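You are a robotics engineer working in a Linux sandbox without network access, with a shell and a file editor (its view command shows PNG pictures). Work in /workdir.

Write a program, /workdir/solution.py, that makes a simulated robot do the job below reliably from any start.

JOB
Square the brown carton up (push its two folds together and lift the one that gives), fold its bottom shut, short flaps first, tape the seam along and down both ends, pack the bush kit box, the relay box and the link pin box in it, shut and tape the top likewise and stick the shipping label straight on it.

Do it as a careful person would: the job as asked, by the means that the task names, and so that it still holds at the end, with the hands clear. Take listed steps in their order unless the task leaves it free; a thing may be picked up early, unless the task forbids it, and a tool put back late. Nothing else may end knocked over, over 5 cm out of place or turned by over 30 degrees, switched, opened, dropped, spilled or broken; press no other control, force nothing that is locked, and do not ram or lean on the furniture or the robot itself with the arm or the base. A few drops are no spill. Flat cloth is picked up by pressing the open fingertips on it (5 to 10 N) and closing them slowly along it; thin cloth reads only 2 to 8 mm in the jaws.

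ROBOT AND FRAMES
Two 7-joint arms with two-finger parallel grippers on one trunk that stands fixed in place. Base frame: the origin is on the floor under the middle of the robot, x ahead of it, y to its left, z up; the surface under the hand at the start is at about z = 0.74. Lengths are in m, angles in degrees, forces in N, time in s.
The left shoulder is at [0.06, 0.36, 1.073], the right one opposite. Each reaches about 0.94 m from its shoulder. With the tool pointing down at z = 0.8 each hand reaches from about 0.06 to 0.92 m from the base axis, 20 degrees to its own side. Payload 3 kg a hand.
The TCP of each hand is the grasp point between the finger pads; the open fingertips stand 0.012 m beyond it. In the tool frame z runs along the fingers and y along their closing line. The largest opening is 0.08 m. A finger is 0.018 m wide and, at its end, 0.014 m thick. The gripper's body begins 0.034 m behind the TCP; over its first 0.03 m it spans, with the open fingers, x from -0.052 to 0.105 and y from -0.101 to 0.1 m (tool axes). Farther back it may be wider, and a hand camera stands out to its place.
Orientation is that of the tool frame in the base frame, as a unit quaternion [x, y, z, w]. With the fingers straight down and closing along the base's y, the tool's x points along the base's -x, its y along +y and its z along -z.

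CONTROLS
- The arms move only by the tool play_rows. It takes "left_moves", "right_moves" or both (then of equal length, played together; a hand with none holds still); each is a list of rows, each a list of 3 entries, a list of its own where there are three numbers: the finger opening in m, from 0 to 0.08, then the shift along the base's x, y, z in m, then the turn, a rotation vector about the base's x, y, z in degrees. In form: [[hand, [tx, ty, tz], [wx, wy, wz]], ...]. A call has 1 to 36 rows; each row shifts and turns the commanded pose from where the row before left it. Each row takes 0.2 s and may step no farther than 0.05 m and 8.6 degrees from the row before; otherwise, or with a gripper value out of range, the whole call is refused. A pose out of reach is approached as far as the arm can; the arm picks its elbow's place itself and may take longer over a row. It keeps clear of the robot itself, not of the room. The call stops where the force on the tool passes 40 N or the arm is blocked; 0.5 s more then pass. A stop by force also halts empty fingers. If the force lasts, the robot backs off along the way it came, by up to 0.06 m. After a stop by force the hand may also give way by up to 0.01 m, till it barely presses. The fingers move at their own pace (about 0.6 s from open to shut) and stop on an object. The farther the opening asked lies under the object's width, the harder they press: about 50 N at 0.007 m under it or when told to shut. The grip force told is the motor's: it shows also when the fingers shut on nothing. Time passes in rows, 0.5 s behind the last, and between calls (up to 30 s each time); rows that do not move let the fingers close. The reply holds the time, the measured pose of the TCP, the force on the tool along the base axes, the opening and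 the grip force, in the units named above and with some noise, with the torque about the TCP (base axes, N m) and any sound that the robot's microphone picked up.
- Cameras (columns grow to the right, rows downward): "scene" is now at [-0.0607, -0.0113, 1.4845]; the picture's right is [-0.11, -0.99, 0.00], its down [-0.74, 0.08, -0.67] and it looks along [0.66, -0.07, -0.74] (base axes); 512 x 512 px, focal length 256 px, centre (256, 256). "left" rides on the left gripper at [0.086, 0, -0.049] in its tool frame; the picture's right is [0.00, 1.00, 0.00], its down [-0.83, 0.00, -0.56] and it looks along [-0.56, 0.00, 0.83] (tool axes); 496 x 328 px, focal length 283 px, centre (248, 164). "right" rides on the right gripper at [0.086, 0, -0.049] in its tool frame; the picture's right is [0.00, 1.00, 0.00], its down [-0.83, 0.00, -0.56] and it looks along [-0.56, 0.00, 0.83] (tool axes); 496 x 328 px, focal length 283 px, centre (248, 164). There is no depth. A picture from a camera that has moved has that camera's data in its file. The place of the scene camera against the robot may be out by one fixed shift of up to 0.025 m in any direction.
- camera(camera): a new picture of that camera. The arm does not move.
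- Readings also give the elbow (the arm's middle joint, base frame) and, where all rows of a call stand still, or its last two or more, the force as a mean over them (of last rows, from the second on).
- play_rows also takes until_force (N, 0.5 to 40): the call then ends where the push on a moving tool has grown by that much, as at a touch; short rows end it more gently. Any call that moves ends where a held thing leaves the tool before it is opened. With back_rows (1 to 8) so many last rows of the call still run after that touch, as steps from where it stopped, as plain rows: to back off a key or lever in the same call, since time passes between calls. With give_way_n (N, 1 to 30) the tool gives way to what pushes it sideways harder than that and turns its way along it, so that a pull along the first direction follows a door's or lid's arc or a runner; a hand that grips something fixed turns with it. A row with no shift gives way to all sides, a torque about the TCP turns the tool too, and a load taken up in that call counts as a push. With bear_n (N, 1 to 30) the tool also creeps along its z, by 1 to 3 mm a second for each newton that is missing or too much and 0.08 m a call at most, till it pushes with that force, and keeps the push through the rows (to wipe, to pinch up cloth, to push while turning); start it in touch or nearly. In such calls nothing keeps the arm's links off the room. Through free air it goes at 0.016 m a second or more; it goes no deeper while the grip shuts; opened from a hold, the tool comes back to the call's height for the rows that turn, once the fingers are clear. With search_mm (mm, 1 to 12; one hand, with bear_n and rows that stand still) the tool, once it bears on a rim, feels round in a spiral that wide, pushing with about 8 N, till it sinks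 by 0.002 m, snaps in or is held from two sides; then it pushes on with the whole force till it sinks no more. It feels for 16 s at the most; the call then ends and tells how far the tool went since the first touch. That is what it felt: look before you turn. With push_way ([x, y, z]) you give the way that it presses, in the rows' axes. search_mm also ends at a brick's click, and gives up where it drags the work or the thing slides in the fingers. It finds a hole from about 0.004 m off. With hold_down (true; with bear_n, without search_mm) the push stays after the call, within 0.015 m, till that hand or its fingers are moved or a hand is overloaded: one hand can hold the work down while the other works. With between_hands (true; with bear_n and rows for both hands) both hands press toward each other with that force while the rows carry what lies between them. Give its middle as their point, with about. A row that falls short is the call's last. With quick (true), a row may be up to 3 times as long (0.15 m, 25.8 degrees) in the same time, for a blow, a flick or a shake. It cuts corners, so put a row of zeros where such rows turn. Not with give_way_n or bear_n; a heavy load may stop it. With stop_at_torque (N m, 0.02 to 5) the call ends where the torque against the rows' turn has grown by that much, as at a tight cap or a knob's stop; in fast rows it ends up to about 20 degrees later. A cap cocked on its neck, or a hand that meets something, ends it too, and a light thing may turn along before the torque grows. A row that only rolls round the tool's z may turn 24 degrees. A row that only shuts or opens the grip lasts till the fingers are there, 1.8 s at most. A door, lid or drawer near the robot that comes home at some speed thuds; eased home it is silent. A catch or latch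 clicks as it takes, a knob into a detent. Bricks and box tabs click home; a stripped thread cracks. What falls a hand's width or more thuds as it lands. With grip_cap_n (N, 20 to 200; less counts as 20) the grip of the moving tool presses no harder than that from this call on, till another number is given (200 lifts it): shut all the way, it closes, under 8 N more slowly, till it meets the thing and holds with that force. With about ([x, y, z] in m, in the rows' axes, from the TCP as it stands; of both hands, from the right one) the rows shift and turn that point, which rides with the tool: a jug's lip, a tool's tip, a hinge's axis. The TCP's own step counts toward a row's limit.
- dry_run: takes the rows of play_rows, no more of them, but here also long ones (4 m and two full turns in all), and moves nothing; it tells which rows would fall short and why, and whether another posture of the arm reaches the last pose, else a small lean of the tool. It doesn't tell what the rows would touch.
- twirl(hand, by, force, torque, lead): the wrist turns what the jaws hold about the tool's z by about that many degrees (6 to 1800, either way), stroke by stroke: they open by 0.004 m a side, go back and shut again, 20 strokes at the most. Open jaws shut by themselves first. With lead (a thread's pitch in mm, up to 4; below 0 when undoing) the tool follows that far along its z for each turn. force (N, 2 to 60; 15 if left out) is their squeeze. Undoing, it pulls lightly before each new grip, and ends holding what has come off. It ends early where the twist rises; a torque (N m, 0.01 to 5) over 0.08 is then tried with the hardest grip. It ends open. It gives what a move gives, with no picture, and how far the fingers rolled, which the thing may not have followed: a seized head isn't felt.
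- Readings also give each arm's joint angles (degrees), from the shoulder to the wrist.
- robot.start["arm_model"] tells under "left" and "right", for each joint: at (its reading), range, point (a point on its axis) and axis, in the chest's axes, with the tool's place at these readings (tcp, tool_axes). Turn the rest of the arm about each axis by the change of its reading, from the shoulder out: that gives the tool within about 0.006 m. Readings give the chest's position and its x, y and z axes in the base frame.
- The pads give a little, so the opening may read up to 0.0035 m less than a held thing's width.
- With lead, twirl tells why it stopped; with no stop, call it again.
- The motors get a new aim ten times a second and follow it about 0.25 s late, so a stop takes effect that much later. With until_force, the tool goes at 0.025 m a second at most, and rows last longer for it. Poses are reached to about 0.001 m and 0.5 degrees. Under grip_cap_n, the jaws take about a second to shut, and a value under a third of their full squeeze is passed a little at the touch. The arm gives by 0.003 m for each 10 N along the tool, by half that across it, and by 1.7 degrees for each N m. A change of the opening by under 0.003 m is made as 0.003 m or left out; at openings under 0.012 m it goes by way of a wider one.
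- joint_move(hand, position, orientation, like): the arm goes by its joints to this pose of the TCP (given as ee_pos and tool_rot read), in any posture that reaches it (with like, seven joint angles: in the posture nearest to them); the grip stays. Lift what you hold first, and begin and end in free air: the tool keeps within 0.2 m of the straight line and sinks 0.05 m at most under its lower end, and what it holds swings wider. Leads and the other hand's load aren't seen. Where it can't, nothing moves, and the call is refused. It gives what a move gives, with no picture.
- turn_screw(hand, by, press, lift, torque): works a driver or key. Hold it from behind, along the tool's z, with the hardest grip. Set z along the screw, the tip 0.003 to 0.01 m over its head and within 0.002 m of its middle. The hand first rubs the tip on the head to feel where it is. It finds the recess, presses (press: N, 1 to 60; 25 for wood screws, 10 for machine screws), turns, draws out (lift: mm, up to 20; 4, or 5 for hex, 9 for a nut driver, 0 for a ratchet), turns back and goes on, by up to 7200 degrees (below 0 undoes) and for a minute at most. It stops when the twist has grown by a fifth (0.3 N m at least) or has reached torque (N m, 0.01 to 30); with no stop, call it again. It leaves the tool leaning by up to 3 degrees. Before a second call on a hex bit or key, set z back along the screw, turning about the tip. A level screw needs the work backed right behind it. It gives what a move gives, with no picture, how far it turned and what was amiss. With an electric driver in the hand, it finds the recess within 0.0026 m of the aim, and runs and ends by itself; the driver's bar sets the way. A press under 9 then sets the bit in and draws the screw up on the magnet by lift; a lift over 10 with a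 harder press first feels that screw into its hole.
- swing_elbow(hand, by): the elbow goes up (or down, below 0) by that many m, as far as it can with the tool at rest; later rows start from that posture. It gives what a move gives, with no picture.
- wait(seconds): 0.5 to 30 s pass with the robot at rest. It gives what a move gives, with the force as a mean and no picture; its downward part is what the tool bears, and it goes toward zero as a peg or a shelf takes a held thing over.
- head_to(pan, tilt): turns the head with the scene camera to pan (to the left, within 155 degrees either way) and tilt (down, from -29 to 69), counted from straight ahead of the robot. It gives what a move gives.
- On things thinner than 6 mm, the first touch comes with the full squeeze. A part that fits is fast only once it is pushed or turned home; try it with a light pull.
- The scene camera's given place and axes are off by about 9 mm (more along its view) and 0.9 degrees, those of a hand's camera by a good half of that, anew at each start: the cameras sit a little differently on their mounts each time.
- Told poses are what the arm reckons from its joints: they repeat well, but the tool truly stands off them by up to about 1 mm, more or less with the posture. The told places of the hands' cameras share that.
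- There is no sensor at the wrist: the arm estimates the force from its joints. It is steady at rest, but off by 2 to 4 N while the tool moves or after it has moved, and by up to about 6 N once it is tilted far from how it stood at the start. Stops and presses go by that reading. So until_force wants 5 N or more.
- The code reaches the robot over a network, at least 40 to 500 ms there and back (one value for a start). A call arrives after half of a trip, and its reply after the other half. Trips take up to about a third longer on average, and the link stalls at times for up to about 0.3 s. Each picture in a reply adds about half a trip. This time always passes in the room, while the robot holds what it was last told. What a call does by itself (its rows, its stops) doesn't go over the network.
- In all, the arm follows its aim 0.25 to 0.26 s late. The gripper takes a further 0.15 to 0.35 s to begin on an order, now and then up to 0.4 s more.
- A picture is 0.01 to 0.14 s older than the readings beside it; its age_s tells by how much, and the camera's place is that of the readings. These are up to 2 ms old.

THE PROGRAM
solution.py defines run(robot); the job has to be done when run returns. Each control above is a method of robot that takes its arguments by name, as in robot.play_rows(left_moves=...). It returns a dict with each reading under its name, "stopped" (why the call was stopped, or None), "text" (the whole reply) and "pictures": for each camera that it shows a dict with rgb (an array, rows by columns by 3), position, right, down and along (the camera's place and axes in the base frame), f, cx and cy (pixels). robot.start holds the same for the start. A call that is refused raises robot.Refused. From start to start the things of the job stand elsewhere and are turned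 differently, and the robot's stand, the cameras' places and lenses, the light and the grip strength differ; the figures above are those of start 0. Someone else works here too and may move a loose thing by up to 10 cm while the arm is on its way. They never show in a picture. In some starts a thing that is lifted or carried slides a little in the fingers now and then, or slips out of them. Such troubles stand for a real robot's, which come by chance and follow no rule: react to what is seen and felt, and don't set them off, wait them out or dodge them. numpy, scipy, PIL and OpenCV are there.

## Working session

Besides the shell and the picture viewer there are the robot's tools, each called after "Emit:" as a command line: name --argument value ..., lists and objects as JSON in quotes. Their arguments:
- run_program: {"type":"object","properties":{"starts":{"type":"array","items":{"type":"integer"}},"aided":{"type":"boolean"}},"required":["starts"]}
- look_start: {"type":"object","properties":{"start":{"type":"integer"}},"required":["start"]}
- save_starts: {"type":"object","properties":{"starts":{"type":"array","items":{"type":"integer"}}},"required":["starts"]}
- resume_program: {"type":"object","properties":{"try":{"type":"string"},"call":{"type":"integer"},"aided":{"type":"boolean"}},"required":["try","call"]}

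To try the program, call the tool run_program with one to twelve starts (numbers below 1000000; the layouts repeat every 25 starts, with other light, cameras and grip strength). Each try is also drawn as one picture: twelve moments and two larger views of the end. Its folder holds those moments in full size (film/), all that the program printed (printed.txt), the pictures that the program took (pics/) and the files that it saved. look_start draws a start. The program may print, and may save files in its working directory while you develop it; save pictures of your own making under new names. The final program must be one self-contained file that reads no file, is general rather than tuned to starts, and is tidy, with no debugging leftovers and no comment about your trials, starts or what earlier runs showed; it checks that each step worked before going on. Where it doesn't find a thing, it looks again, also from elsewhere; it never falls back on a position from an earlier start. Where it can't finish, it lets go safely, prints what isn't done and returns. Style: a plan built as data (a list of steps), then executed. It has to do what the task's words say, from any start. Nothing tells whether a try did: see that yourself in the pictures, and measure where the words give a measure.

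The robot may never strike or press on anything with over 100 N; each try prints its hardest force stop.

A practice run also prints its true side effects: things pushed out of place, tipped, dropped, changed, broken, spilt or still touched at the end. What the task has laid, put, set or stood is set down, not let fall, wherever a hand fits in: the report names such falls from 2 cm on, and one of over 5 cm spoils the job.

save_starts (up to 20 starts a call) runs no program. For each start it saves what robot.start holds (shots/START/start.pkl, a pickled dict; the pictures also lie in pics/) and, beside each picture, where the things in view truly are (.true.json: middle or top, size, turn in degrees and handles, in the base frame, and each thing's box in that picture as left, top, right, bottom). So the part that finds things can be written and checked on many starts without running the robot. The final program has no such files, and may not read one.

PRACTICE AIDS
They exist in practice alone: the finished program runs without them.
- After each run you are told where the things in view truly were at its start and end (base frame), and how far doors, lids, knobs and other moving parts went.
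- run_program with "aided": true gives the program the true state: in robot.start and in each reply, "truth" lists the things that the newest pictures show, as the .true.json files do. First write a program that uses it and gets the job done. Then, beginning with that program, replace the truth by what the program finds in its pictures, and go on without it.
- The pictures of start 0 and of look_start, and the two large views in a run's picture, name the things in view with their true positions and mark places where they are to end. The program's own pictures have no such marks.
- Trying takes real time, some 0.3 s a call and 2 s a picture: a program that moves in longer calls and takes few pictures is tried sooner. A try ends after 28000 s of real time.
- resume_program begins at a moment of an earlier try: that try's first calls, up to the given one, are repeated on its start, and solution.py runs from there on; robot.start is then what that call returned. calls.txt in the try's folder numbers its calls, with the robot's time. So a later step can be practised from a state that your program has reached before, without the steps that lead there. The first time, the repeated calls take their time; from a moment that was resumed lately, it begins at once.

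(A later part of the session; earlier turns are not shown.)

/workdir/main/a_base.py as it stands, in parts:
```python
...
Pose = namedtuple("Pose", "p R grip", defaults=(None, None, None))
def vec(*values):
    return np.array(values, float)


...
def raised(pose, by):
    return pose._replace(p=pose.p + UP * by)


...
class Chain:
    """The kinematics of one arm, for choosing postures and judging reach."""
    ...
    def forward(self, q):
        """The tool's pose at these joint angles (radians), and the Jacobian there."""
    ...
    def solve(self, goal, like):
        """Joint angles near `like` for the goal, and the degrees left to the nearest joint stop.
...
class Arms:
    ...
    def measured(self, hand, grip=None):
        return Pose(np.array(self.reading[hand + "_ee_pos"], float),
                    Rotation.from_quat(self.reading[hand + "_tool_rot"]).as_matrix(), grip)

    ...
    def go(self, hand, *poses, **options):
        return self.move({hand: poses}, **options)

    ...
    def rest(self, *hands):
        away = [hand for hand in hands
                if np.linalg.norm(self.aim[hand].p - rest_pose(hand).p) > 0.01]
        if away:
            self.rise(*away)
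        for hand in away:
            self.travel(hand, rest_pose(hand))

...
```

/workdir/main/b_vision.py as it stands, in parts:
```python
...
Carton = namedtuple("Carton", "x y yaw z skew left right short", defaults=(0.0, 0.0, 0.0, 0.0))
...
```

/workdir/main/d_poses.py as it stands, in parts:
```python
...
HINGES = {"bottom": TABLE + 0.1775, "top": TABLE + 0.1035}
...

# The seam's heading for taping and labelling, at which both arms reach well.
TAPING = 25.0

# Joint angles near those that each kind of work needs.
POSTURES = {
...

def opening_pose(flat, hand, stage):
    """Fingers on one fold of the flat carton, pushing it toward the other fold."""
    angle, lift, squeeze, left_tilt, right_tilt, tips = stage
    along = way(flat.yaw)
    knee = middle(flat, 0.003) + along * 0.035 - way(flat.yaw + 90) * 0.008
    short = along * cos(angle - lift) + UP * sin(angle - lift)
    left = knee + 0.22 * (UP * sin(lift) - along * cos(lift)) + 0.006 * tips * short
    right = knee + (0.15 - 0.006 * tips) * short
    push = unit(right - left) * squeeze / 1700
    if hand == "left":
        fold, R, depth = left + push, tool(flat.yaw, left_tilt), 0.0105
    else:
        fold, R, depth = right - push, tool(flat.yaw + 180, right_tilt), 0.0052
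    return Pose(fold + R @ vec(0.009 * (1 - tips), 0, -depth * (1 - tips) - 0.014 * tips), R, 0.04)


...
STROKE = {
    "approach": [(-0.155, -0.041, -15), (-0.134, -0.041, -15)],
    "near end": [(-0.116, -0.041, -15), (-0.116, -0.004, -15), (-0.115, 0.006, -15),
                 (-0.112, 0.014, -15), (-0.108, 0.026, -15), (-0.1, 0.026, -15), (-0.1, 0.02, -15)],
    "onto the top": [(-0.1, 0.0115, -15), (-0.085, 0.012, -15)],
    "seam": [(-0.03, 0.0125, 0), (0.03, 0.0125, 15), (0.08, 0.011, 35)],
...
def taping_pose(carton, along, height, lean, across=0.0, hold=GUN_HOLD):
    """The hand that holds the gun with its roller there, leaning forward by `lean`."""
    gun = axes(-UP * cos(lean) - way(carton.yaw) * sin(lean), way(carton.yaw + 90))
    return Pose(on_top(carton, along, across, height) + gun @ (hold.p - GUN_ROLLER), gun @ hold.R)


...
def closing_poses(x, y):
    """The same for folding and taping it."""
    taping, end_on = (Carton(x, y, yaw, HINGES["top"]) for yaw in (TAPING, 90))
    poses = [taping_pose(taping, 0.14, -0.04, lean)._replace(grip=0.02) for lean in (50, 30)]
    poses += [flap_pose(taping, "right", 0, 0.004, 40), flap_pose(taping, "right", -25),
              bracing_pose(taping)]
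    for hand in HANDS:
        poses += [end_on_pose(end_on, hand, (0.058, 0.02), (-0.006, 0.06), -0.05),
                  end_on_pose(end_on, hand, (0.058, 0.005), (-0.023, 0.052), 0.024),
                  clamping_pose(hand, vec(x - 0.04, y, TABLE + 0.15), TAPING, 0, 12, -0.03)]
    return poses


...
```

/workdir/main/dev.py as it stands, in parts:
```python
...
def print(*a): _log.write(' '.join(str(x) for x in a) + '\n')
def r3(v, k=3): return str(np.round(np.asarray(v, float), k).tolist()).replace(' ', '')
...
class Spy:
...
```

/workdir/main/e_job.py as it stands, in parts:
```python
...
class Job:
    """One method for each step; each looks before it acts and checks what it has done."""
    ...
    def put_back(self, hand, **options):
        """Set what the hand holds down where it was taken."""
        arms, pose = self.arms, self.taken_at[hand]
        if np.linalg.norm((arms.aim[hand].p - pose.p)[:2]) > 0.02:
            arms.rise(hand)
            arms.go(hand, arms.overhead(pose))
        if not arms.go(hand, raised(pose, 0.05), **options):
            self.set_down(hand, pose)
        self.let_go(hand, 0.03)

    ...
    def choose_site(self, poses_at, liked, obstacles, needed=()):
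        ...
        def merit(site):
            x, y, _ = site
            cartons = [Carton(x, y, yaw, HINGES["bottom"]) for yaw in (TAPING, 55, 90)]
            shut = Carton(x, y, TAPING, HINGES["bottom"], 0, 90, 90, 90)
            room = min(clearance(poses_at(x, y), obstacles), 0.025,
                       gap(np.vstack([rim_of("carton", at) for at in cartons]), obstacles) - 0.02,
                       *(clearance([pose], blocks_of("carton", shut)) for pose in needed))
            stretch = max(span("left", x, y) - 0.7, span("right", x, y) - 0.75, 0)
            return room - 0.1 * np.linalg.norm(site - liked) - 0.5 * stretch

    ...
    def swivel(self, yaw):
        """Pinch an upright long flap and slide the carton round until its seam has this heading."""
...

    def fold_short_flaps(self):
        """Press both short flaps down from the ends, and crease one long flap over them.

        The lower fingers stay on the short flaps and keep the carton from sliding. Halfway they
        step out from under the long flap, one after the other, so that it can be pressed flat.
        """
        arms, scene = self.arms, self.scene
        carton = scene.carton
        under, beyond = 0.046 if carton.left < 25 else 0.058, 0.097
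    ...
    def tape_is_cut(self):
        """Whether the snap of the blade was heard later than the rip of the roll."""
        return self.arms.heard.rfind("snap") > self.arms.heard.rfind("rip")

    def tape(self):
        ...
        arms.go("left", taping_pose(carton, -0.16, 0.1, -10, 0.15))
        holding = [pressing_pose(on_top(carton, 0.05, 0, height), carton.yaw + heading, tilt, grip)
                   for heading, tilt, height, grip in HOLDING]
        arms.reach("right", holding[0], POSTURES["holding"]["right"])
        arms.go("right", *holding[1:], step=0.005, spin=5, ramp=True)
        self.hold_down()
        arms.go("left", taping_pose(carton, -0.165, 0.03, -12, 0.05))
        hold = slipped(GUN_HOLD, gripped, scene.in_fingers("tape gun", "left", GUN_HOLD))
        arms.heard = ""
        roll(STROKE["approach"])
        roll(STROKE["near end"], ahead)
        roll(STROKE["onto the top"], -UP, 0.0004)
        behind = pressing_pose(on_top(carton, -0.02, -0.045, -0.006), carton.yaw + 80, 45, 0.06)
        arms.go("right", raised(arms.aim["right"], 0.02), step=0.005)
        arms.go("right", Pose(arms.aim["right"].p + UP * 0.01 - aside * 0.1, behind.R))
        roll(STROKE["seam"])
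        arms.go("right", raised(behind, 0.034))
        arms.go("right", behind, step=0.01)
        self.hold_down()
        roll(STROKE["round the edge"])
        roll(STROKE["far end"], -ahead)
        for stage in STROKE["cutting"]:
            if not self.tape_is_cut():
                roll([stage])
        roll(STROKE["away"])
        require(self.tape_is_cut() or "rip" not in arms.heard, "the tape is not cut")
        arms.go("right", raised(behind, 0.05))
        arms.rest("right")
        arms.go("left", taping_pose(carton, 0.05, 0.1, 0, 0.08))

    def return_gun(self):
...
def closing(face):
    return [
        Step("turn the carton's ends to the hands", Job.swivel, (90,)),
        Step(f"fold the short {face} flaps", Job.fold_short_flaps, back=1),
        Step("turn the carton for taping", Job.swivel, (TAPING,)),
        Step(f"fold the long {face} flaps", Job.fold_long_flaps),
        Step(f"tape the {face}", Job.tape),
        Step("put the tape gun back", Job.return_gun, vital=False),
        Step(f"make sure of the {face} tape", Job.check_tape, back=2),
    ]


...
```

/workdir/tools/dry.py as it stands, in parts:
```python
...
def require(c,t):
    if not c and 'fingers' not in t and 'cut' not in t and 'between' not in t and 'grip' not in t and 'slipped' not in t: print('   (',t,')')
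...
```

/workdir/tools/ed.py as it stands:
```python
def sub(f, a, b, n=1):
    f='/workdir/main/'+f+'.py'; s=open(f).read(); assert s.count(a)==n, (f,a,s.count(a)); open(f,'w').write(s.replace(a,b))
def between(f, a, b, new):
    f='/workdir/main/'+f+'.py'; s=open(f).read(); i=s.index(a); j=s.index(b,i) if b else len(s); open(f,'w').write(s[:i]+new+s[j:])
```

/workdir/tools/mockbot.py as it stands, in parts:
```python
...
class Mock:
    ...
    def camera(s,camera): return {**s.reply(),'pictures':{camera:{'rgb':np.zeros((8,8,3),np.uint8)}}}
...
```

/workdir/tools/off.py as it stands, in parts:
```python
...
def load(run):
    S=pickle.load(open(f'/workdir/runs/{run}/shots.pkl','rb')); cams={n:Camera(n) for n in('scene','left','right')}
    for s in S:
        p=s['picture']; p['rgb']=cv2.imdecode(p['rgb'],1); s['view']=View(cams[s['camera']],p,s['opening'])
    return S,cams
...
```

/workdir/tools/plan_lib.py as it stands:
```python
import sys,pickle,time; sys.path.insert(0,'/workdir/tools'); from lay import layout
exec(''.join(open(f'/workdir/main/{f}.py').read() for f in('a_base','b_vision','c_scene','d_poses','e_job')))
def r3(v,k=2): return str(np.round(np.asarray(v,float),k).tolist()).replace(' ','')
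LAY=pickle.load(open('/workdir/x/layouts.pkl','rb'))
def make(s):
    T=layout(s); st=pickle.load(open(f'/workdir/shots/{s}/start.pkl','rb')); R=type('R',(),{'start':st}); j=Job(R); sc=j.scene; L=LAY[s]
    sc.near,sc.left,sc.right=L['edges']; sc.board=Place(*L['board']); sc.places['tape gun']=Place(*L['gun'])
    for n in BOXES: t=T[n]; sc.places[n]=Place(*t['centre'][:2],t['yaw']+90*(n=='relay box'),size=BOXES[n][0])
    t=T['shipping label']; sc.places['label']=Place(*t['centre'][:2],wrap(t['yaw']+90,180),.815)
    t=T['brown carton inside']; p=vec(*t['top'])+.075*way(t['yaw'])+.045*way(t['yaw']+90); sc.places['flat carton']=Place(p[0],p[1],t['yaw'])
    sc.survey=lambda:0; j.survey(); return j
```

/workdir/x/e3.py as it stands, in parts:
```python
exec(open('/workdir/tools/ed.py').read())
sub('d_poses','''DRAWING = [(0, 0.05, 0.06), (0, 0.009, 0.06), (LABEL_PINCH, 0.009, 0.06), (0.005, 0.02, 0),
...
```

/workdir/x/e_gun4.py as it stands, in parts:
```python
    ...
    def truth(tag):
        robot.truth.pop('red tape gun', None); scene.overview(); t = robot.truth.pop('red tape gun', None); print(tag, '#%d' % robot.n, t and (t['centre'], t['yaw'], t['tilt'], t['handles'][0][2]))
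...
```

Emit:
run_program --starts '[64,67]' --aided true

```text
start 64: the program ran to its end; ended at 1002 s after 519 calls; force stops 1, the hardest at 40 N; side effects: none; picture: runs/116_start64/film.png
truly, at the start (base frame, m): bush kit box middle [0.631, -0.22, 0.758], turned 0.0 degrees; brown carton inside top [0.665, 0.096, 0.818], turned -94.0 degrees; relay box middle [0.64, 0.273, 0.758], turned -93.0 degrees; link pin box middle [0.842, 0.286, 0.755], turned -177.0 degrees; shipping label middle [0.748, -0.279, 0.815], turned -71.0 degrees; brown carton back bottom flap middle [0.61, -0.05, 0.751], turned to 0.0 degrees (shut 90.0, open 0.0); brown carton left bottom flap middle [0.627, 0.134, 0.748], turned to 0.0 degrees (shut 90.0, open 0.0); brown carton front bottom flap middle [0.62, 0.099, 0.742], turned to 0.0 degrees (shut 90.0, open 0.0); brown carton left wall middle [0.712, 0.128, 0.748], turned to 2.0 degrees (shut 90.0, open 0.0); brown carton back wall middle [0.698, -0.056, 0.751], turned to 178.0 degrees (shut 90.0, open 0.0); label feeder middle [0.772, -0.27, 0.777], turned -71.0 degrees; brown carton left top flap middle [0.796, 0.122, 0.748], turned to 0.0 degrees (shut 90.0, open 0.0); brown carton back top flap middle [0.787, -0.063, 0.751], turned to 0.0 degrees (shut 90.0, open 0.0); brown carton front top flap middle [0.798, 0.087, 0.742], turned to 0.0 degrees (shut 90.0, open 0.0); red tape gun middle [0.801, 0.457, 0.769], turned -8.0 degrees
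truly, at the end (base frame, m): brown carton middle [0.682, -0.026, 0.792], turned -155.0 degrees; shipping label middle [0.748, -0.279, 0.815], turned -71.0 degrees; red tape gun middle [0.801, 0.456, 0.769], turned -7.0 degrees; brown carton back wall middle [0.617, 0.114, 0.792], turned to 89.6 degrees (shut 90.0, open 0.0); brown carton back top flap middle [0.634, 0.079, 0.843], turned to 90.3 degrees (shut 90.0, open 0.0)
truly, parts that move: brown carton back bottom flap turns from 90 (shut) to 0 (open) degrees: 0 at the start, -0.9 to 90.3 on the way, 90 at the end; brown carton left bottom flap turns from 90 (shut) to 0 (open) degrees: 0 at the start, 0 to 94.7 on the way, 89.7 at the end; brown carton front bottom flap turns from 90 (shut) to 0 (open) degrees: 0 at the start, 0 to 90.3 on the way, 90 at the end; brown carton left wall turns from 90 (shut) to 0 (open) degrees: 2 at the start, 2 to 135 on the way, 90.4 at the end; brown carton back wall turns from 90 (shut) to 0 (open) degrees: 178 at the start, 45 to 178 on the way, 89.6 at the end; brown carton left top flap turns from 90 (shut) to 0 (open) degrees: 0 at the start, 0 to 94.6 on the way, 90 at the end; brown carton back top flap turns from 90 (shut) to 0 (open) degrees: 0 at the start, -46.1 to 90.3 on the way, 90.3 at the end; brown carton front top flap turns from 90 (shut) to 0 (open) degrees: 0 at the start, -46 to 90.3 on the way, 90.3 at the end

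start 67: the program ran to its end; ended at 943 s after 452 calls; force stops 0; side effects: none; picture: runs/116_start67/film.png
truly, at the start (base frame, m): brown carton middle [0.716, 0.057, 0.742], turned -90.0 degrees; bush kit box middle [0.608, -0.267, 0.758], turned -138.0 degrees; brown carton inside top [0.671, 0.057, 0.818], turned -90.0 degrees; relay box middle [0.615, 0.211, 0.758], turned -13.0 degrees; link pin box middle [0.726, 0.241, 0.755], turned 6.0 degrees; shipping label middle [0.842, -0.299, 0.815], turned -104.0 degrees; brown carton right bottom flap middle [0.63, -0.128, 0.744], turned to -0.0 degrees (shut 90.0, open 0.0); brown carton back bottom flap middle [0.626, -0.093, 0.751], turned to 0.0 degrees (shut 90.0, open 0.0); brown carton right wall middle [0.715, -0.128, 0.744], turned to 2.0 degrees (shut 90.0, open 0.0); brown carton back wall middle [0.715, -0.093, 0.751], turned to 178.0 degrees (shut 90.0, open 0.0); brown carton left bottom flap middle [0.631, 0.092, 0.748], turned to 0.0 degrees (shut 90.0, open 0.0); label feeder middle [0.868, -0.306, 0.777], turned -104.0 degrees; brown carton front bottom flap middle [0.627, 0.057, 0.742], turned to 0.0 degrees (shut 90.0, open 0.0); brown carton back top flap middle [0.804, -0.093, 0.751], turned to 0.0 degrees (shut 90.0, open 0.0); red tape gun middle [0.729, 0.367, 0.769], turned -3.0 degrees; brown carton left wall middle [0.716, 0.092, 0.748], turned to 2.0 degrees (shut 90.0, open 0.0)
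truly, at the end (base frame, m): brown carton middle [0.661, -0.107, 0.792], turned -154.0 degrees; shipping label middle [0.842, -0.299, 0.815], turned -104.0 degrees; red tape gun middle [0.73, 0.365, 0.769], turned -3.0 degrees; brown carton back wall middle [0.597, 0.033, 0.792], turned to 89.1 degrees (shut 90.0, open 0.0); brown carton back top flap middle [0.614, -0.002, 0.843], turned to 90.3 degrees (shut 90.0, open 0.0)
truly, parts that move: brown carton right bottom flap turns from 90 (shut) to 0 (open) degrees: -0 at the start, -0 to 93.3 on the way, 89.7 at the end; brown carton back bottom flap turns from 90 (shut) to 0 (open) degrees: 0 at the start, -1.5 to 90.3 on the way, 90 at the end; brown carton right wall turns from 90 (shut) to 0 (open) degrees: 2 at the start, 2 to 97.9 on the way, 90.9 at the end; brown carton back wall turns from 90 (shut) to 0 (open) degrees: 178 at the start, 45 to 178 on the way, 89.1 at the end; brown carton left bottom flap turns from 90 (shut) to 0 (open) degrees: 0 at the start, 0 to 95 on the way, 89.7 at the end; brown carton front bottom flap turns from 90 (shut) to 0 (open) degrees: 0 at the start, -1.5 to 90.3 on the way, 90 at the end; brown carton back top flap turns from 90 (shut) to 0 (open) degrees: 0 at the start, -46 to 90.3 on the way, 90.3 at the end; brown carton left wall turns from 90 (shut) to 0 (open) degrees: 2 at the start, 2 to 135 on the way, 90.9 at the end
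```

```bash
cd /workdir && tools/S 116 12; for s in 64 67; do echo == $s; awk '/^\[(9|22)\]/{f=1} /^\[(10|23)\]/{f=0} f' runs/116_start$s/log.txt | grep -v 'play r\|heard rip$' | cut -c1-150 | tail -36; done
```

```text
== 116_start64 site [0.65,0.04] table [0.53,0.7,-0.6] [0.97,0.065,-0.355]
  [4] #102 STOP row 9 (left hand): the force on the tool passed its limit at 40 N (the readings [2,3,1] [0,0,1]
  [9] #174 join r [0.52,-0.45,1.12] F[0,-1,0] g0.080 q[-3,-16,-8,128,-2,67,-9]
  [9] #175 join l [0.718,0.456,1.052] F[0,0,0] g0.080 q[-3,22,-6,92,3,67,-10]
  [9] #176 play l [0.717,0.455,1.007] F[-1,1,0] g0.080 q[-3,24,-6,96,3,61,-10]
  [9] #178 play l [0.739,0.447,0.828] F[0,0,1] g0.060 q[-4,42,-4,95,3,44,-16]
  [9] #179 play l [0.739,0.447,0.772] F[0,0,0] g0.060 q[-4,48,-3,93,4,39,-17]
  [9] #180 play l [0.739,0.447,0.772] F[-1,-1,0] g0.022 q[-4,48,-3,93,4,39,-17]
  [9] #182 play l [0.739,0.446,0.802] F[0,0,-6] g0.022 q[-4,44,-3,94,4,42,-16]
  [9] #183 play l [0.738,0.447,1.051] F[1,0,-6] g0.022 q[-4,25,-4,86,2,69,-16]
  [9] #184 play l [0.375,0.085,1.212] F[3,0,-4] g0.022 q[12,-53,19,164,126,50,50]
  [9] #185 join r [0.695,0.071,1.054] F[1,1,-1] g0.080 q[-1,41,49,82,-42,54,30]
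  [23] end #519 t1002 real 873
  tape .08 .15 .19 .16 | down 0 0 0 -1 -3 -3 32 0 | [] | fits 15
== 116_start67 site [0.63,-0.04] table [0.53,0.645,-0.66] [0.921,0.11,5.482]
  [9] #171 join r [0.52,-0.45,1.12] F[1,0,1] g0.080 q[-5,-16,-6,128,-2,67,-9]
  [9] #172 join l [0.644,0.366,1.052] F[1,0,1] g0.080 q[5,7,-6,112,1,61,-1]
  [9] #173 play l [0.644,0.368,1.008] F[0,0,0] g0.080 q[5,10,-6,116,1,55,-2]
  [9] #175 play l [0.667,0.355,0.828] F[0,0,1] g0.060 q[2,31,-1,114,1,35,-3]
  [9] #176 play l [0.667,0.355,0.772] F[0,1,2] g0.060 q[2,38,-1,113,1,30,-3]
  [9] #177 play l [0.667,0.355,0.772] F[1,-1,3] g0.022 q[2,38,-1,113,1,29,-3]
  [9] #179 play l [0.667,0.355,0.803] F[0,1,-3] g0.022 q[2,34,-1,114,1,33,-4]
  [9] #180 play l [0.667,0.354,1.051] F[1,0,-3] g0.022 q[2,11,-2,107,0,62,-2]
  [9] #181 play l [0.356,0.003,1.212] F[0,-1,0] g0.022 q[22,-43,24,156,142,38,39]
  [9] #182 join r [0.676,-0.012,1.054] F[1,-3,-1] g0.080 q[-18,30,55,100,-37,46,26]
  [9] #183 play r [0.676,-0.013,1.008] F[0,0,1] g0.080 q[-15,33,51,102,-40,41,28]
  [23] end #452 t943 real 819
  tape .09 .16 .18 .15 | down 0 0 1 0 2 -3 32 -0 | [] | fits 13
== 64
   #478 play l [0.453,-0.047,0.991] F[1,-1,-5] g0.022 q[12,7,27,146,151,64,-5]
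   #479 play l [0.458,-0.044,0.991] F[2,0,-3] g0.022 q[11,7,26,146,150,64,-4]
   #480 play l [0.462,-0.042,0.99] F[-3,-1,-4] g0.022 q[11,8,26,145,149,64,-3]
   #481 play l [0.465,-0.041,0.991] F[-4,-1,-4] g0.022 q[11,8,26,145,148,64,-2]
   #482 play l [0.467,-0.04,0.991] F[-4,-3,-4] g0.022 q[11,8,26,145,148,64,-2]
   #483 play l [0.469,-0.039,0.991] F[-5,-4,-4] g0.022 q[10,8,26,145,148,64,-1]
   press l 6:-1.3/22.0 12:3.5/22.0 16:4.5/22.0 19:4.6/22.0 21:6.5/22.3 r [-4,-1,23] G43
   #484 heard rip, rip
   #484 play l [0.487,-0.03,1.052] F[0,0,-3] g0.022 q[10,0,25,143,145,58,5]
   #485 play l [0.486,-0.031,1.049] F[3,0,-4] g0.022 q[10,0,25,143,145,59,5]
   #486 play l [0.486,-0.03,1.045] F[0,-1,-4] g0.022 q[10,0,25,143,145,59,4]
   #487 play l [0.487,-0.031,1.043] F[1,1,-2] g0.022 q[10,1,25,143,145,59,4]
   #488 play l [0.486,-0.031,1.042] F[1,0,4] g0.022 q[10,1,25,143,145,59,3]
   press l 3:-0.7/22.0 6:-0.4/22.0 9:1.4/22.0 11:6.9/22.0 r [-3,-1,23] G43
   #489 play l [0.5,-0.024,1.042] F[0,-2,3] g0.022 q[9,2,24,142,143,59,4]
   #492 heard rip, rip, rip, rip, rip
   #492 play l [0.657,0.051,1.062] F[-1,-1,12] g0.022 q[1,16,17,122,122,59,42]
   #493 heard rip, rip, rip, rip
   #493 play l [0.801,0.121,1.037] F[1,-2,6] g0.022 q[-2,37,13,93,108,60,80]
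   press r 4:8.2/59.8 4:10.5/59.8 r [0,0,25] G43
   #498 play l [0.889,0.164,0.985] F[4,0,-5] g0.022 q[-2,57,10,66,100,62,103]
   #499 play l [0.883,0.16,0.984] F[2,1,-4] g0.022 q[-3,56,10,68,100,61,102]
   #500 play l [0.879,0.158,0.986] F[7,1,-5] g0.022 q[-3,55,11,70,101,61,100]
   #501 play l [0.875,0.158,0.985] F[8,2,-2] g0.022 q[-3,54,11,71,101,61,98]
   #502 play l [0.872,0.157,0.986] F[8,2,-5] g0.022 q[-3,54,11,72,101,61,97]
   #503 play l [0.871,0.156,0.986] F[9,3,-5] g0.022 q[-3,53,11,73,101,61,97]
   #504 play l [0.87,0.156,0.986] F[9,3,-3] g0.022 q[-3,53,11,73,102,61,97]
   #505 play l [0.868,0.155,0.986] F[10,3,-3] g0.023 q[-3,53,11,74,102,61,97]
   press l 6:-1.2/22.0 12:2.8/22.0 17:4.5/22.3 19:4.9/22.3 22:5.7/22.3 23:5.9/22.3 24:6.8/22.7 r [0,0,25] G43
   #506 heard rip, snap, rip
   #506 play l [0.868,0.154,0.958] F[9,2,-2] g0.023 q[-3,56,12,72,102,62,95]
   #507 heard snap
   #507 play l [0.849,0.145,0.973] F[6,1,-6] g0.023 q[-4,51,13,79,104,61,85]
   #508 play l [0.845,0.142,1.071] F[2,-2,-4] g0.023 q[-4,41,13,82,102,59,82]
   #511 join r [0.52,-0.449,1.12] F[1,0,0] g0.060 q[-3,-16,-8,128,-2,67,-9]
   #512 play l [0.627,0.125,1.145] F[2,-1,-5] g0.022 q[-7,0,17,130,115,63,45]
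== 67
   held tape gun [0.0,0.5,-1.2] [-0.2,0.1] q1.00
   #408 play l [0.665,0.354,0.801] F[-1,0,-3] g0.022 q[2,34,-1,114,2,33,-4]
   #409 play l [0.665,0.353,1.052] F[1,0,-4] g0.022 q[3,11,-2,107,0,62,-2]
   #410 play l [0.357,0.001,1.137] F[0,-1,0] g0.022 q[26,-35,21,161,151,46,23]
   #411 join r [0.676,-0.015,1.054] F[1,-2,-1] g0.080 q[-18,31,56,100,-37,46,25]
   press r 4:7.6/54.0 5:10.0/54.0 r [-4,-3,24] G59
   #417 play l [0.39,-0.094,1.065] F[-1,-2,1] g0.022 q[22,-7,29,147,163,53,2]
   held tape gun [0.0,0.1,0.2] [-0.1,-0.3] q1.00
   #419 play l [0.433,-0.131,0.989] F[0,-1,1] g0.022 q[6,17,43,137,160,58,-16]
   #420 play l [0.438,-0.128,0.989] F[-1,-1,1] g0.022 q[5,17,42,137,159,58,-15]
   #421 play l [0.442,-0.126,0.989] F[-3,-2,1] g0.022 q[5,17,42,136,158,58,-14]
   #422 play l [0.445,-0.125,0.988] F[-7,-3,0] g0.022 q[4,18,42,136,157,58,-13]
   press l 6:0.1/22.0 12:2.6/22.0 17:6.5/22.0 r [-3,-2,23] G59
   #423 heard rip, rip
   #423 play l [0.461,-0.116,1.049] F[0,-2,0] g0.022 q[3,8,43,135,156,52,-5]
   #424 play l [0.462,-0.116,1.047] F[0,-2,0] g0.022 q[3,8,43,135,156,52,-6]
   #425 play l [0.462,-0.116,1.044] F[-1,-2,0] g0.022 q[3,9,43,135,156,53,-6]
   #426 play l [0.462,-0.116,1.042] F[0,-3,5] g0.022 q[3,9,43,135,156,53,-6]
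   #427 play l [0.462,-0.117,1.042] F[0,-3,7] g0.022 q[3,9,43,135,156,53,-7]
   press l 3:0.2/22.0 6:0.5/22.0 8:5.4/22.0 9:6.6/22.0 r [-3,-2,24] G59
   #428 play l [0.476,-0.11,1.042] F[-1,-2,5] g0.022 q[2,10,42,134,154,52,-6]
   #431 heard rip, rip, rip, rip, rip
   #431 play l [0.632,-0.035,1.061] F[-2,-2,14] g0.022 q[-8,21,38,118,130,48,32]
   #432 heard rip, rip, rip
   #432 play l [0.777,0.036,1.039] F[-1,-2,9] g0.022 q[-9,40,32,93,108,46,72]
   press r 3:6.5/59.8 r [1,-1,24] G59
   #436 play l [0.865,0.078,0.989] F[1,-1,1] g0.022 q[-6,57,27,70,96,49,96]
   #437 play l [0.86,0.077,0.989] F[4,-1,0] g0.022 q[-6,56,27,72,96,49,95]
   #438 play l [0.857,0.076,0.989] F[6,2,0] g0.022 q[-6,55,28,73,97,49,93]
   press l 6:3.0/22.0 10:6.2/22.0 r [2,-1,24] G59
   #439 play l [0.857,0.075,0.961] F[5,2,2] g0.022 q[-6,58,27,72,97,49,91]
   #440 heard snap
   #440 play l [0.837,0.066,0.977] F[5,1,0] g0.022 q[-7,54,29,78,100,49,80]
   #441 play l [0.833,0.062,1.075] F[0,-1,1] g0.022 q[-8,44,30,81,99,46,78]
   #444 join r [0.521,-0.45,1.12] F[1,-1,2] g0.060 q[-3,-16,-8,128,-2,67,-9]
   #445 play l [0.608,0.043,1.145] F[1,-2,0] g0.022 q[-17,0,38,128,124,55,40]
```

```bash
cd /workdir && awk '/^\[9\]/{f=1} /^\[10\]/{f=0} f' runs/116_start67/log.txt | grep 'play l' | sed -n '6,12p' | cut -c1-120; awk '/^\[9\]/{f=1} /^\[10\]/{f=0} f' runs/116_start64/log.txt | grep 'press\|heard\|held' | cut -c1-140; python - <<'EOF'
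import pickle,glob,re
st=pickle.load(open('/workdir/shots/17/start.pkl','rb')); print(st['arm_model']['left']['range'])
import collections
rows=[]
for f in glob.glob('/workdir/runs/*/log.txt'):
    n=int(f.split('/')[-2].split('_')[0])
    if n<70: continue
    L=[l.strip() for l in open(f) if l.startswith('   press l')]
    if L:
        G=int(L[0].split('G')[-1]); rows.append((G,f.split('/')[-2],[len(l.split(' r [')[0].split())-2 for l in L],[l.split(' r [')[0].split()[-1].split('/')[-1] for l in L][2::3]))
for r in sorted(rows)[:16]: print(*r)
print(collections.Counter(r[0] for r in rows))
EOF
```

```text
   #180 play l [0.667,0.354,1.051] F[1,0,-3] g0.022 q[2,11,-2,107,0,62,-2]
   #181 play l [0.356,0.003,1.212] F[0,-1,0] g0.022 q[22,-43,24,156,142,38,39]
   #188 play l [0.389,-0.092,1.139] F[0,-1,1] g0.022 q[13,-19,38,144,159,44,15]
   #190 play l [0.431,-0.129,1.063] F[-1,-2,1] g0.022 q[-27,11,77,136,161,48,-13]
   #191 play l [0.437,-0.126,1.063] F[0,-2,1] g0.022 q[-27,11,76,136,160,48,-12]
   #192 play l [0.441,-0.124,1.063] F[-2,-3,2] g0.022 q[-27,12,76,136,159,48,-12]
   #193 play l [0.445,-0.123,1.063] F[-7,-3,1] g0.022 q[-27,13,76,135,158,47,-10]
   held tape gun [0.0,-1.0,0.0] [0.4,0.4] q1.00
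   press r 4:5.7/54.4 6:9.6/54.4 7:11.3/54.4 r [-1,1,25] G43
   held tape gun [0.0,0.6,-0.0] [0.6,0.3] q1.00
   #195 heard rip
   press l 6:2.0/22.0 12:4.9/22.0 14:6.7/22.0 r [-2,-1,25] G43
   #198 heard rip, rip
   press l 3:-0.5/22.0 6:-0.3/22.0 9:1.1/22.0 11:3.8/22.0 12:5.5/22.0 13:5.6/22.0 14:6.9/22.0 r [-1,-1,25] G42
   #206 heard rip
   #209 heard rip, rip, rip, rip, rip
   #210 heard rip, rip, rip
   press r 3:3.6/60.1 5:7.9/60.1 r [1,1,24] G43
   #215 heard rip, rip
   #216 heard rip
   press l 6:3.4/22.0 10:5.8/22.0 11:5.4/22.0 13:5.0/22.3 15:7.9/22.3 r [0,0,25] G42
   #221 heard rip
   #222 heard snap
[[-164.0, 164.0], [-99.0, 99.0], [-164.0, 164.0], [6.0, 174.0], [-164.0, 164.0], [-33.0, 179.0], [-209.0, 119.0]]
43 082_start4 [6, 4, 5] ['22.4']
43 085_start5 [4, 4, 6, 5, 4, 3] ['22.5', '22.2']
43 094_start25 [5, 5, 4, 6, 5, 3] ['22.4', '22.0']
43 116_start64 [3, 7, 5, 5, 4, 7] ['22.3', '22.7']
44 104_start16 [5, 5, 4] ['22.3']
44 105_start16 [4, 5, 7, 3, 5, 7] ['22.6', '22.6']
44 112_start51 [6, 5, 4, 3, 5, 2] ['22.2', '22.2']
45 086_start3 [6, 4, 4, 4, 4, 7] ['22.0', '22.4']
45 089_start19 [7, 4, 3, 5, 4, 2] ['22.0', '22.1']
45 094_start47 [5, 3, 4] ['22.2']
45 105_start22 [7, 4, 3, 5, 4, 7] ['22.0', '22.4']
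46 089_start18 [4, 5, 6, 7, 4, 4] ['22.4', '22.1']
46 093_start10 [3, 4, 7] ['22.6']
46 093_start18 [4, 5, 3, 5, 4, 4] ['22.1', '22.2']
47 085_start1 [7, 5, 4, 3, 4, 2] ['22.0', '22.0']
47 086_start12 [4, 5, 2, 4, 4, 2] ['22.1', '22.0']
Counter({56: 5, 55: 4, 43: 4, 45: 4, 47: 4, 44: 3, 59: 3, 46: 3, 48: 3, 52: 3, 50: 3, 49: 2, 58: 2, 60: 1})
```

```bash
cd /workdir && cat > x/e_cut.py <<'EOF'
def run(robot):
    SPY[0] = robot = Spy(robot, 448); robot.verbose = True; job = Job(robot); arms, scene = job.arms, job.scene
    arms.aim['left'] = arms.measured('left', 0.0); arms.aim['right'] = arms.measured('right', 0.06)
    print(robot.start['text'][:600])
    p = arms.aim['left']; yaw = np.degrees(np.arctan2(p.R[1, 2], p.R[0, 2])) + 90
    carton = Carton(0.65, 0.04, yaw, HINGES['top']); first = taping_pose(carton, *STROKE['far end'][0])
    felt = p.p - first.p; print('yaw', yaw, 'felt', r3(felt), 'dR', r3(Rotation.from_matrix(p.R @ first.R.T).as_rotvec(degrees=True), 1))
    dR = p.R @ first.R.T
    def show():
        robot.camera(camera='scene'); t = robot.truth.get('red tape gun'); print('      gun', t and (t['centre'], t['yaw'], t['tilt'], t['handles']))
    def roll(stage):
        q = taping_pose(carton, *stage); arms.go('left', Pose(q.p + felt, dR @ q.R), step=0.005, spin=2.5); show()
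    show()
    try:
        for stage in STROKE['far end'][1:] + STROKE['cutting'] + STROKE['away']: print(stage); roll(stage)
    except Exception: print(traceback.format_exc()[-300:])
EOF
tools/B extra=x/e_cut.py
```

```text
(no output)
```

Emit:
resume_program --try "115_start64" --call 448 --aided true

```text
start 64: the program ran to its end; ended at 916 s after 15 calls; force stops 0; side effects: parcel front top is still touched; parcel gun is still touched; picture: runs/117_start64/film.png
truly, at the start (base frame, m): bush kit box middle [0.631, -0.22, 0.758], turned 0.0 degrees; brown carton inside top [0.665, 0.096, 0.818], turned -94.0 degrees; relay box middle [0.64, 0.273, 0.758], turned -93.0 degrees; link pin box middle [0.842, 0.286, 0.755], turned -177.0 degrees; shipping label middle [0.748, -0.279, 0.815], turned -71.0 degrees; brown carton back bottom flap middle [0.61, -0.05, 0.751], turned to 0.0 degrees (shut 90.0, open 0.0); brown carton left bottom flap middle [0.627, 0.134, 0.748], turned to 0.0 degrees (shut 90.0, open 0.0); brown carton front bottom flap middle [0.62, 0.099, 0.742], turned to 0.0 degrees (shut 90.0, open 0.0); brown carton left wall middle [0.712, 0.128, 0.748], turned to 2.0 degrees (shut 90.0, open 0.0); brown carton back wall middle [0.698, -0.056, 0.751], turned to 178.0 degrees (shut 90.0, open 0.0); label feeder middle [0.772, -0.27, 0.777], turned -71.0 degrees; brown carton left top flap middle [0.796, 0.122, 0.748], turned to 0.0 degrees (shut 90.0, open 0.0); brown carton back top flap middle [0.787, -0.063, 0.751], turned to 0.0 degrees (shut 90.0, open 0.0); brown carton front top flap middle [0.798, 0.087, 0.742], turned to 0.0 degrees (shut 90.0, open 0.0); red tape gun middle [0.801, 0.457,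 0.769], turned -8.0 degrees
truly, at the end (base frame, m): brown carton middle [0.681, -0.025, 0.792], turned -154.0 degrees; brown carton inside top [0.648, 0.044, 0.748], turned -154.0 degrees; relay box middle [0.626, 0.09, 0.761], turned 26.0 degrees; link pin box middle [0.656, 0.026, 0.794], turned -64.0 degrees; shipping label middle [0.748, -0.279, 0.815], turned -71.0 degrees; brown carton front top flap middle [0.665, 0.009, 0.843], turned to 90.3 degrees (shut 90.0, open 0.0); brown carton right top flap middle [0.582, 0.012, 0.839], turned to 90.0 degrees (shut 90.0, open 0.0); red tape gun middle [0.808, 0.125, 1.024], turned -154.0 degrees; brown carton back top flap middle [0.631, 0.079, 0.843], turned to 90.3 degrees (shut 90.0, open 0.0); brown carton left top flap middle [0.714, 0.076, 0.839], turned to 90.0 degrees (shut 90.0, open 0.0); brown carton front bottom flap middle [0.665, 0.009, 0.742], turned to 90.0 degrees (shut 90.0, open 0.0); brown carton right wall middle [0.547, -0.005, 0.792], turned to 89.9 degrees (shut 90.0, open 0.0); brown carton back wall middle [0.614, 0.113, 0.792], turned to 90.1 degrees (shut 90.0, open 0.0); brown carton back bottom flap middle [0.631, 0.079, 0.742], turned to 90.0 degrees (shut 90.0, open 0.0); brown carton left wall middle [0.749, 0.093, 0.792], turned to 89.9 degrees (shut 90.0, open 0.0); brown carton left bottom flap middle [0.714, 0.076, 0.745], turned to 89.7 degrees (shut 90.0, open 0.0)
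truly, parts that move: brown carton back bottom flap turns from 90 (shut) to 0 (open) degrees: 0 at the start, -1.4 to 90.3 on the way, 90 at the end; brown carton left bottom flap turns from 90 (shut) to 0 (open) degrees: 0 at the start, 0 to 95.1 on the way, 89.7 at the end; brown carton front bottom flap turns from 90 (shut) to 0 (open) degrees: 0 at the start, -1.2 to 90.3 on the way, 90 at the end; brown carton left wall turns from 90 (shut) to 0 (open) degrees: 2 at the start, 2 to 121.7 on the way, 89.9 at the end; brown carton back wall turns from 90 (shut) to 0 (open) degrees: 178 at the start, 58.3 to 178 on the way, 90.1 at the end; brown carton left top flap turns from 90 (shut) to 0 (open) degrees: 0 at the start, 0 to 94.3 on the way, 90 at the end; brown carton back top flap turns from 90 (shut) to 0 (open) degrees: 0 at the start, -45.7 to 90.3 on the way, 90.3 at the end; brown carton front top flap turns from 90 (shut) to 0 (open) degrees: 0 at the start, -46.1 to 90.3 on the way, 90.3 at the end
```

```bash
cd /workdir && W=200 tools/L 60
```

```text
/workdir/runs/117_start64/
clock: 901.1
left_ee_pos: [0.8699, 0.1618, 0.9856]
left_tool_rot: [0.7, -0.095, 0.397, 0.586]
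left_wrist_force: [8.4, 2.8, -3.2]
left_ft_torque: [0.63, -1.16, -0.42]
left_grip_width: 0.0223
left_grasp_force: 43.2
left_joint angles: [-3.5, 52.8, 11.2, 73.6, 102.0, 61.3, 96.9]
left_elbow: [0.3611, 0.362, 1.199]
right_ee_pos: [0.6529, -0.0073, 0.8589]
right_tool_rot: [0.737, -0.555, -0.307, -0.233]
right_wrist_force: [0.1, 1.0, 25.1]
right_ft_torque: [-0.32, 0.22, 0.16]
right_grip_width: 0.0605
right_grasp_force: 0.1
right_joint angles: [-34.2, 83.0, 73.3, 96.4, -40.4, 46.8, -69.4]
right_elbow: [
yaw 26.387997809537033 felt [-0.005,0.007,-0.003] dR [0.7,-1.7,0.0]
      gun ([0.82, 0.133, 0.956], -154.0, 90, [[0.892, 0.168, 1.007]])
(0.118, -0.038, 50)
   #450 heard rip
   #450 play l [0.869,0.161,0.957] F[6,1,-4] g0.022 q[-4,56,11,72,102,62,95]
      gun ([0.82, 0.133, 0.927], -154.0, 90, [[0.891, 0.168, 0.979]])
(0.1195, -0.038, 42)
   #452 heard snap, rip, snap, rip, snap
   #452 play l [0.85,0.151,0.973] F[6,2,-6] g0.022 q[-4,51,12,79,104,62,85]
      gun ([0.804, 0.125, 0.936], -154.0, 90, [[0.869, 0.156, 0.998]])
(0.1205, -0.036, 39)
   #454 play l [0.843,0.147,0.98] F[8,1,-4] g0.022 q[-4,49,13,82,105,61,82]
      gun ([0.799, 0.122, 0.941], -154.0, 90, [[0.861, 0.152, 1.006]])
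(0.1215, -0.032, 36)
   #456 play l [0.835,0.144,0.989] F[6,2,-8] g0.022 q[-4,46,13,84,105,61,78]
      gun ([0.793, 0.12, 0.947], -154.0, 90, [[0.852, 0.148, 1.016]])
(0.122, -0.028, 33)
   #458 play l [0.826,0.14,0.998] F[6,2,-6] g0.022 q[-4,44,13,87,106,61,75]
      gun ([0.787, 0.116, 0.953], -154.0, 90, [[0.842, 0.143, 1.026]])
(0.15, -0.034, 38)
   #460 play l [0.864,0.156,0.984] F[1,1,-4] g0.022 q[-4,52,12,75,102,61,86]
      gun ([0.82, 0.131, 0.944], -154.0, 90, [[0.882, 0.161, 1.009]])
(0.155, 0.04, 30)
   #462 play l [0.847,0.148,1.07] F[2,0,-5] g0.022 q[-4,41,13,82,102,59,82]
      gun ([0.808, 0.125, 1.024], -154.0, 90, [[0.862, 0.151, 1.099]])
```

```bash
cd /workdir && cat > x/q5.py <<'EOF'
import sys; exec(open('/workdir/tools/plan_lib.py').read())
st=pickle.load(open('/workdir/shots/17/start.pkl','rb')); ch=Chain(st,'left')
def manifold(pose,q0):
    out=[]
    lo,hi=ch.low.copy(),ch.high.copy(); ch.low[4]=-4; ch.high[4]=4
    q,_=ch.solve(pose,q0)
    for sgn in (1,-1):
        qq=q.copy(); prev=None
        for k in range(16):
            J=ch.forward(np.radians(qq))[1]; n=np.linalg.svd(J)[2][-1]
            n=n*(sgn*np.sign(n[2]) if prev is None else np.sign(n@prev)); prev=n
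            qq,m=ch.solve(pose,qq+n*9)
            if m<0: break
            out.append(qq.copy())
    ch.low,ch.high=lo,hi
    return sorted(out+[q],key=lambda v:v[2])
for site in ((.63,-.04),(.63,0),(.66,.03)):
  for yaw in (25,18):
    c=Carton(*site,yaw,HINGES['bottom'])
    for st_ in ((-0.155,-0.041,-15),):
        M=manifold(taping_pose(c,*st_),[0,5,45,138,158,48,-5])
        print(site,yaw,' '.join('%d/%d/%d'%(v[0],v[2],v[4]) for v in M[::3]))
EOF
python x/q5.py; grep -h "site" runs/1*/log.txt runs/09*/log.txt | awk '{print $2}' | sort | uniq -c | awk '{printf "%s ",$2}'; python - <<'EOF'
import cv2
im=cv2.imread('/workdir/runs/115_start64/film/11_943s.png'); print(im.shape)
h,w=im.shape[:2]; cv2.imwrite('/workdir/view/a.png',cv2.resize(im[int(h*.22):int(h*.62),int(w*.2):int(w*.7)],None,fx=3,fy=3,interpolation=cv2.INTER_CUBIC))
EOF
```

```text
(0.63, -0.04) 25 104/-53/162 85/-34/162 66/-15/162 47/4/162 28/23/162 9/42/162 -9/61/162 -27/79/162 -33/85/162 -34/87/164 -35/88/168
(0.63, -0.04) 18 102/-53/149 83/-34/150 63/-15/150 44/3/150 25/22/150 6/41/150 -12/60/150 -29/77/152 -36/84/156 -38/87/163 -38/89/171
(0.63, 0) 25 102/-54/158 83/-35/158 64/-15/158 45/3/158 26/22/158 7/41/159 -11/60/159 -28/76/160 -34/84/164 -36/87/169 -37/89/175
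(0.63, 0) 18 98/-54/144 79/-35/145 60/-16/145 41/2/146 22/21/146 4/40/147 -14/58/148 -28/73/151 -35/81/158 -37/85/166 -38/89/176
(0.66, 0.03) 25 99/-56/151 80/-37/151 61/-18/151 42/0/152 22/19/152 3/38/152 -15/57/152 -32/74/154 -39/83/158 -42/86/165 -42/89/172
(0.66, 0.03) 18 96/-58/137 77/-39/138 58/-20/138 39/-1/139 20/17/139 1/36/140 -17/55/141 -33/71/144 -41/79/151 -44/84/160 -45/88/171
[0.63,-0.02] [0.63,-0.04] [0.63,-0.0] [0.64,0.03] [0.64,0.1] [0.65,0.04] [0.66,0.03] [0.66,0.04] [0.68,0.04] [0.68,0.1] (400, 640, 3)
```

View /workdir/view/a.png

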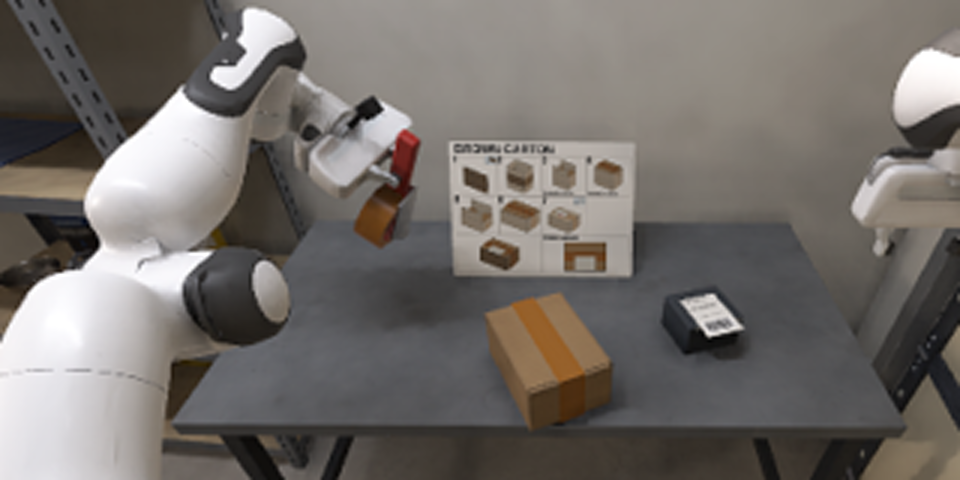

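```bash
cd /workdir && cp -r main main_bak18 && grep -n "TAPING" main/*.py && python - <<'EOF'
exec(open('tools/ed.py').read())
sub('d_poses','''# The seam's heading for taping and labelling, at which both arms reach well.
TAPING = 25.0

''','')
sub('d_poses','''def opening_pose(flat, hand, stage):''','''def taping_heading(x, y):
    """The seam's heading for taping and labelling, at which both arms reach well.

    It is less for a carton that stands near and to the right, to spare the left wrist.
    """
    return 25 + min(70 * (x - 0.655) + 55 * y, 0)


def opening_pose(flat, hand, stage):''')
sub('d_poses','''for yaw in (TAPING, 90))''','''for yaw in (taping_heading(x, y), 90))''')
sub('d_poses','''TABLE + 0.15), TAPING, 0, 12, -0.03)]''','''TABLE + 0.15), taping.yaw, 0, 12, -0.03)]''')
sub('e_job','''for yaw in (TAPING, 55, 90)]
            shut = Carton(x, y, TAPING, HINGES["bottom"], 0, 90, 90, 90)
''','''for yaw in (taping_heading(x, y), 55, 90)]
            shut = cartons[0]._replace(left=90, right=90, short=90)
''')
sub('e_job','''    def fold_short_flaps(self):''','''    def swivel_for_taping(self):
        self.swivel(taping_heading(*self.site[:2]))

    def fold_short_flaps(self):''')
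sub('e_job','''Job.swivel, (TAPING,)),''','''Job.swivel_for_taping),''')
sub('e_job','''        roll(STROKE["away"])
        require(self.tape_is_cut() or "rip" not in arms.heard, "the tape is not cut")
        arms.go("right", raised(behind, 0.05))
        arms.rest("right")
        arms.go("left", taping_pose(carton, 0.05, 0.1, 0, 0.08))
''','''        arms.heard = ""
        roll(STROKE["away"])
        require(self.tape_is_cut() or "rip" not in arms.heard, "the tape is not cut")
        arms.go("right", raised(behind, 0.05))
        arms.rest("right")
''')
sub('e_job','''        arms, pose = self.arms, self.taken_at[hand]
        if np.linalg.norm(''','''        arms, pose = self.arms, self.taken_at[hand]
        if abs(arms.aim[hand].R[2, 2]) < 0.5:  # level fingers hold the gun down by the carton
            clear = taping_pose(self.scene.carton, 0.05, 0.1, 0, 0.08)
            arms.go(hand, Pose(vec(*arms.aim[hand].p[:2], clear.p[2])), clear)
        if np.linalg.norm(''')
EOF
grep -n "TAPING" main/*.py tools/*.py; sed -n '40,80p' runs/115_start60/calls.txt | awk '{printf "%s:%s:%s ",$1,$2,substr($4,1,4)}'; ls runs/115_start60/pics | grep png | sed 's/.png//' | sed -n '11,24p' | tr '\n' ' '; cat tools/dry.py | head -30
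```

```text
main/d_poses.py:14:TAPING = 25.0
main/d_poses.py:218:    taping, end_on = (Carton(x, y, yaw, HINGES["top"]) for yaw in (TAPING, 90))
main/d_poses.py:225:                  clamping_pose(hand, vec(x - 0.04, y, TABLE + 0.15), TAPING, 0, 12, -0.03)]
main/e_job.py:126:            cartons = [Carton(x, y, yaw, HINGES["bottom"]) for yaw in (TAPING, 55, 90)]
main/e_job.py:127:            shut = Carton(x, y, TAPING, HINGES["bottom"], 0, 90, 90, 90)
main/e_job.py:762:        Step("turn the carton for taping", Job.swivel, (TAPING,)),
40:77.5:came 41:79.1:play 42:80.8:join 43:84.3:join 44:86.5:play 45:86.9:came 46:90.0:play 47:92.6:play 48:94.2:play 49:96.1:play 50:98.1:play 51:100.5:join 52:106.0:join 53:108.3:play 54:108.6:came 55:110.3:play 56:110.7:came 57:113.3:play 58:118.7:join 59:121.9:play 60:125.0:play 61:127.6:play 62:133.2:play 63:135.7:play 64:137.2:play 65:138.6:play 66:140.7:play 67:144.1:join 68:147.3:join 69:149.6:play 70:149.9:came 71:152.6:play 72:155.7:play 73:158.1:play 74:162.8:play 75:165.2:play 76:166.7:play 77:168.1:play 78:170.7:play 79:173.9:join 80:177.0:join 036_left 040_scene 044_right 050_left 057_left 069_left 071_left 090_right 105_left 118_left 136_left 140_right 152_left 155_right """Runs the plan on the kinematic mock with vision stubbed out: catches coding errors and reach problems."""
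exec(open('/workdir/tools/plan_lib.py').read())
from mockbot import Mock
s=int(sys.argv[1]); j=make(s); sc=j.scene; m=Mock(s,verbose=False); j.arms=sc.arms=Arms(m)
def require(c,t):
    if not c and 'fingers' not in t and 'cut' not in t and 'between' not in t and 'grip' not in t and 'slipped' not in t: print('   (',t,')')
sc.snap=lambda n:type('V',(),{'position':j.arms.measured(n).p+j.arms.measured(n).R@CAMERA_AT}) if n!='scene' else None
def inspect(name,hand,side=180):
    sc.view_of(hand,middle(sc.places[name],THINGS[name].height),side,THINGS[name].distance); return sc.places[name]
sc.inspect=inspect; sc.in_fingers=lambda n,h,p,size=None,view=None:Place(0,0,0,0,0,size); sc.tape_shows=lambda *a:True; sc.in_carton=lambda n,h:sc.view_of(h,middle(sc.carton,-.06),180,.36,22) or True
def fit(v,t,g,d,*a,**k): return g,1.0
for i,st in enumerate(PLAN[1:],1):
    print("[%d]"%i,end=""); t0=time.time(); st.action(j,*st.arguments); print("(%ds)"%(time.time()-t0),end="") if time.time()-t0>8 else 0
print(m.n,m.t)
if len(sys.argv)>2: print(sc.carton)
```

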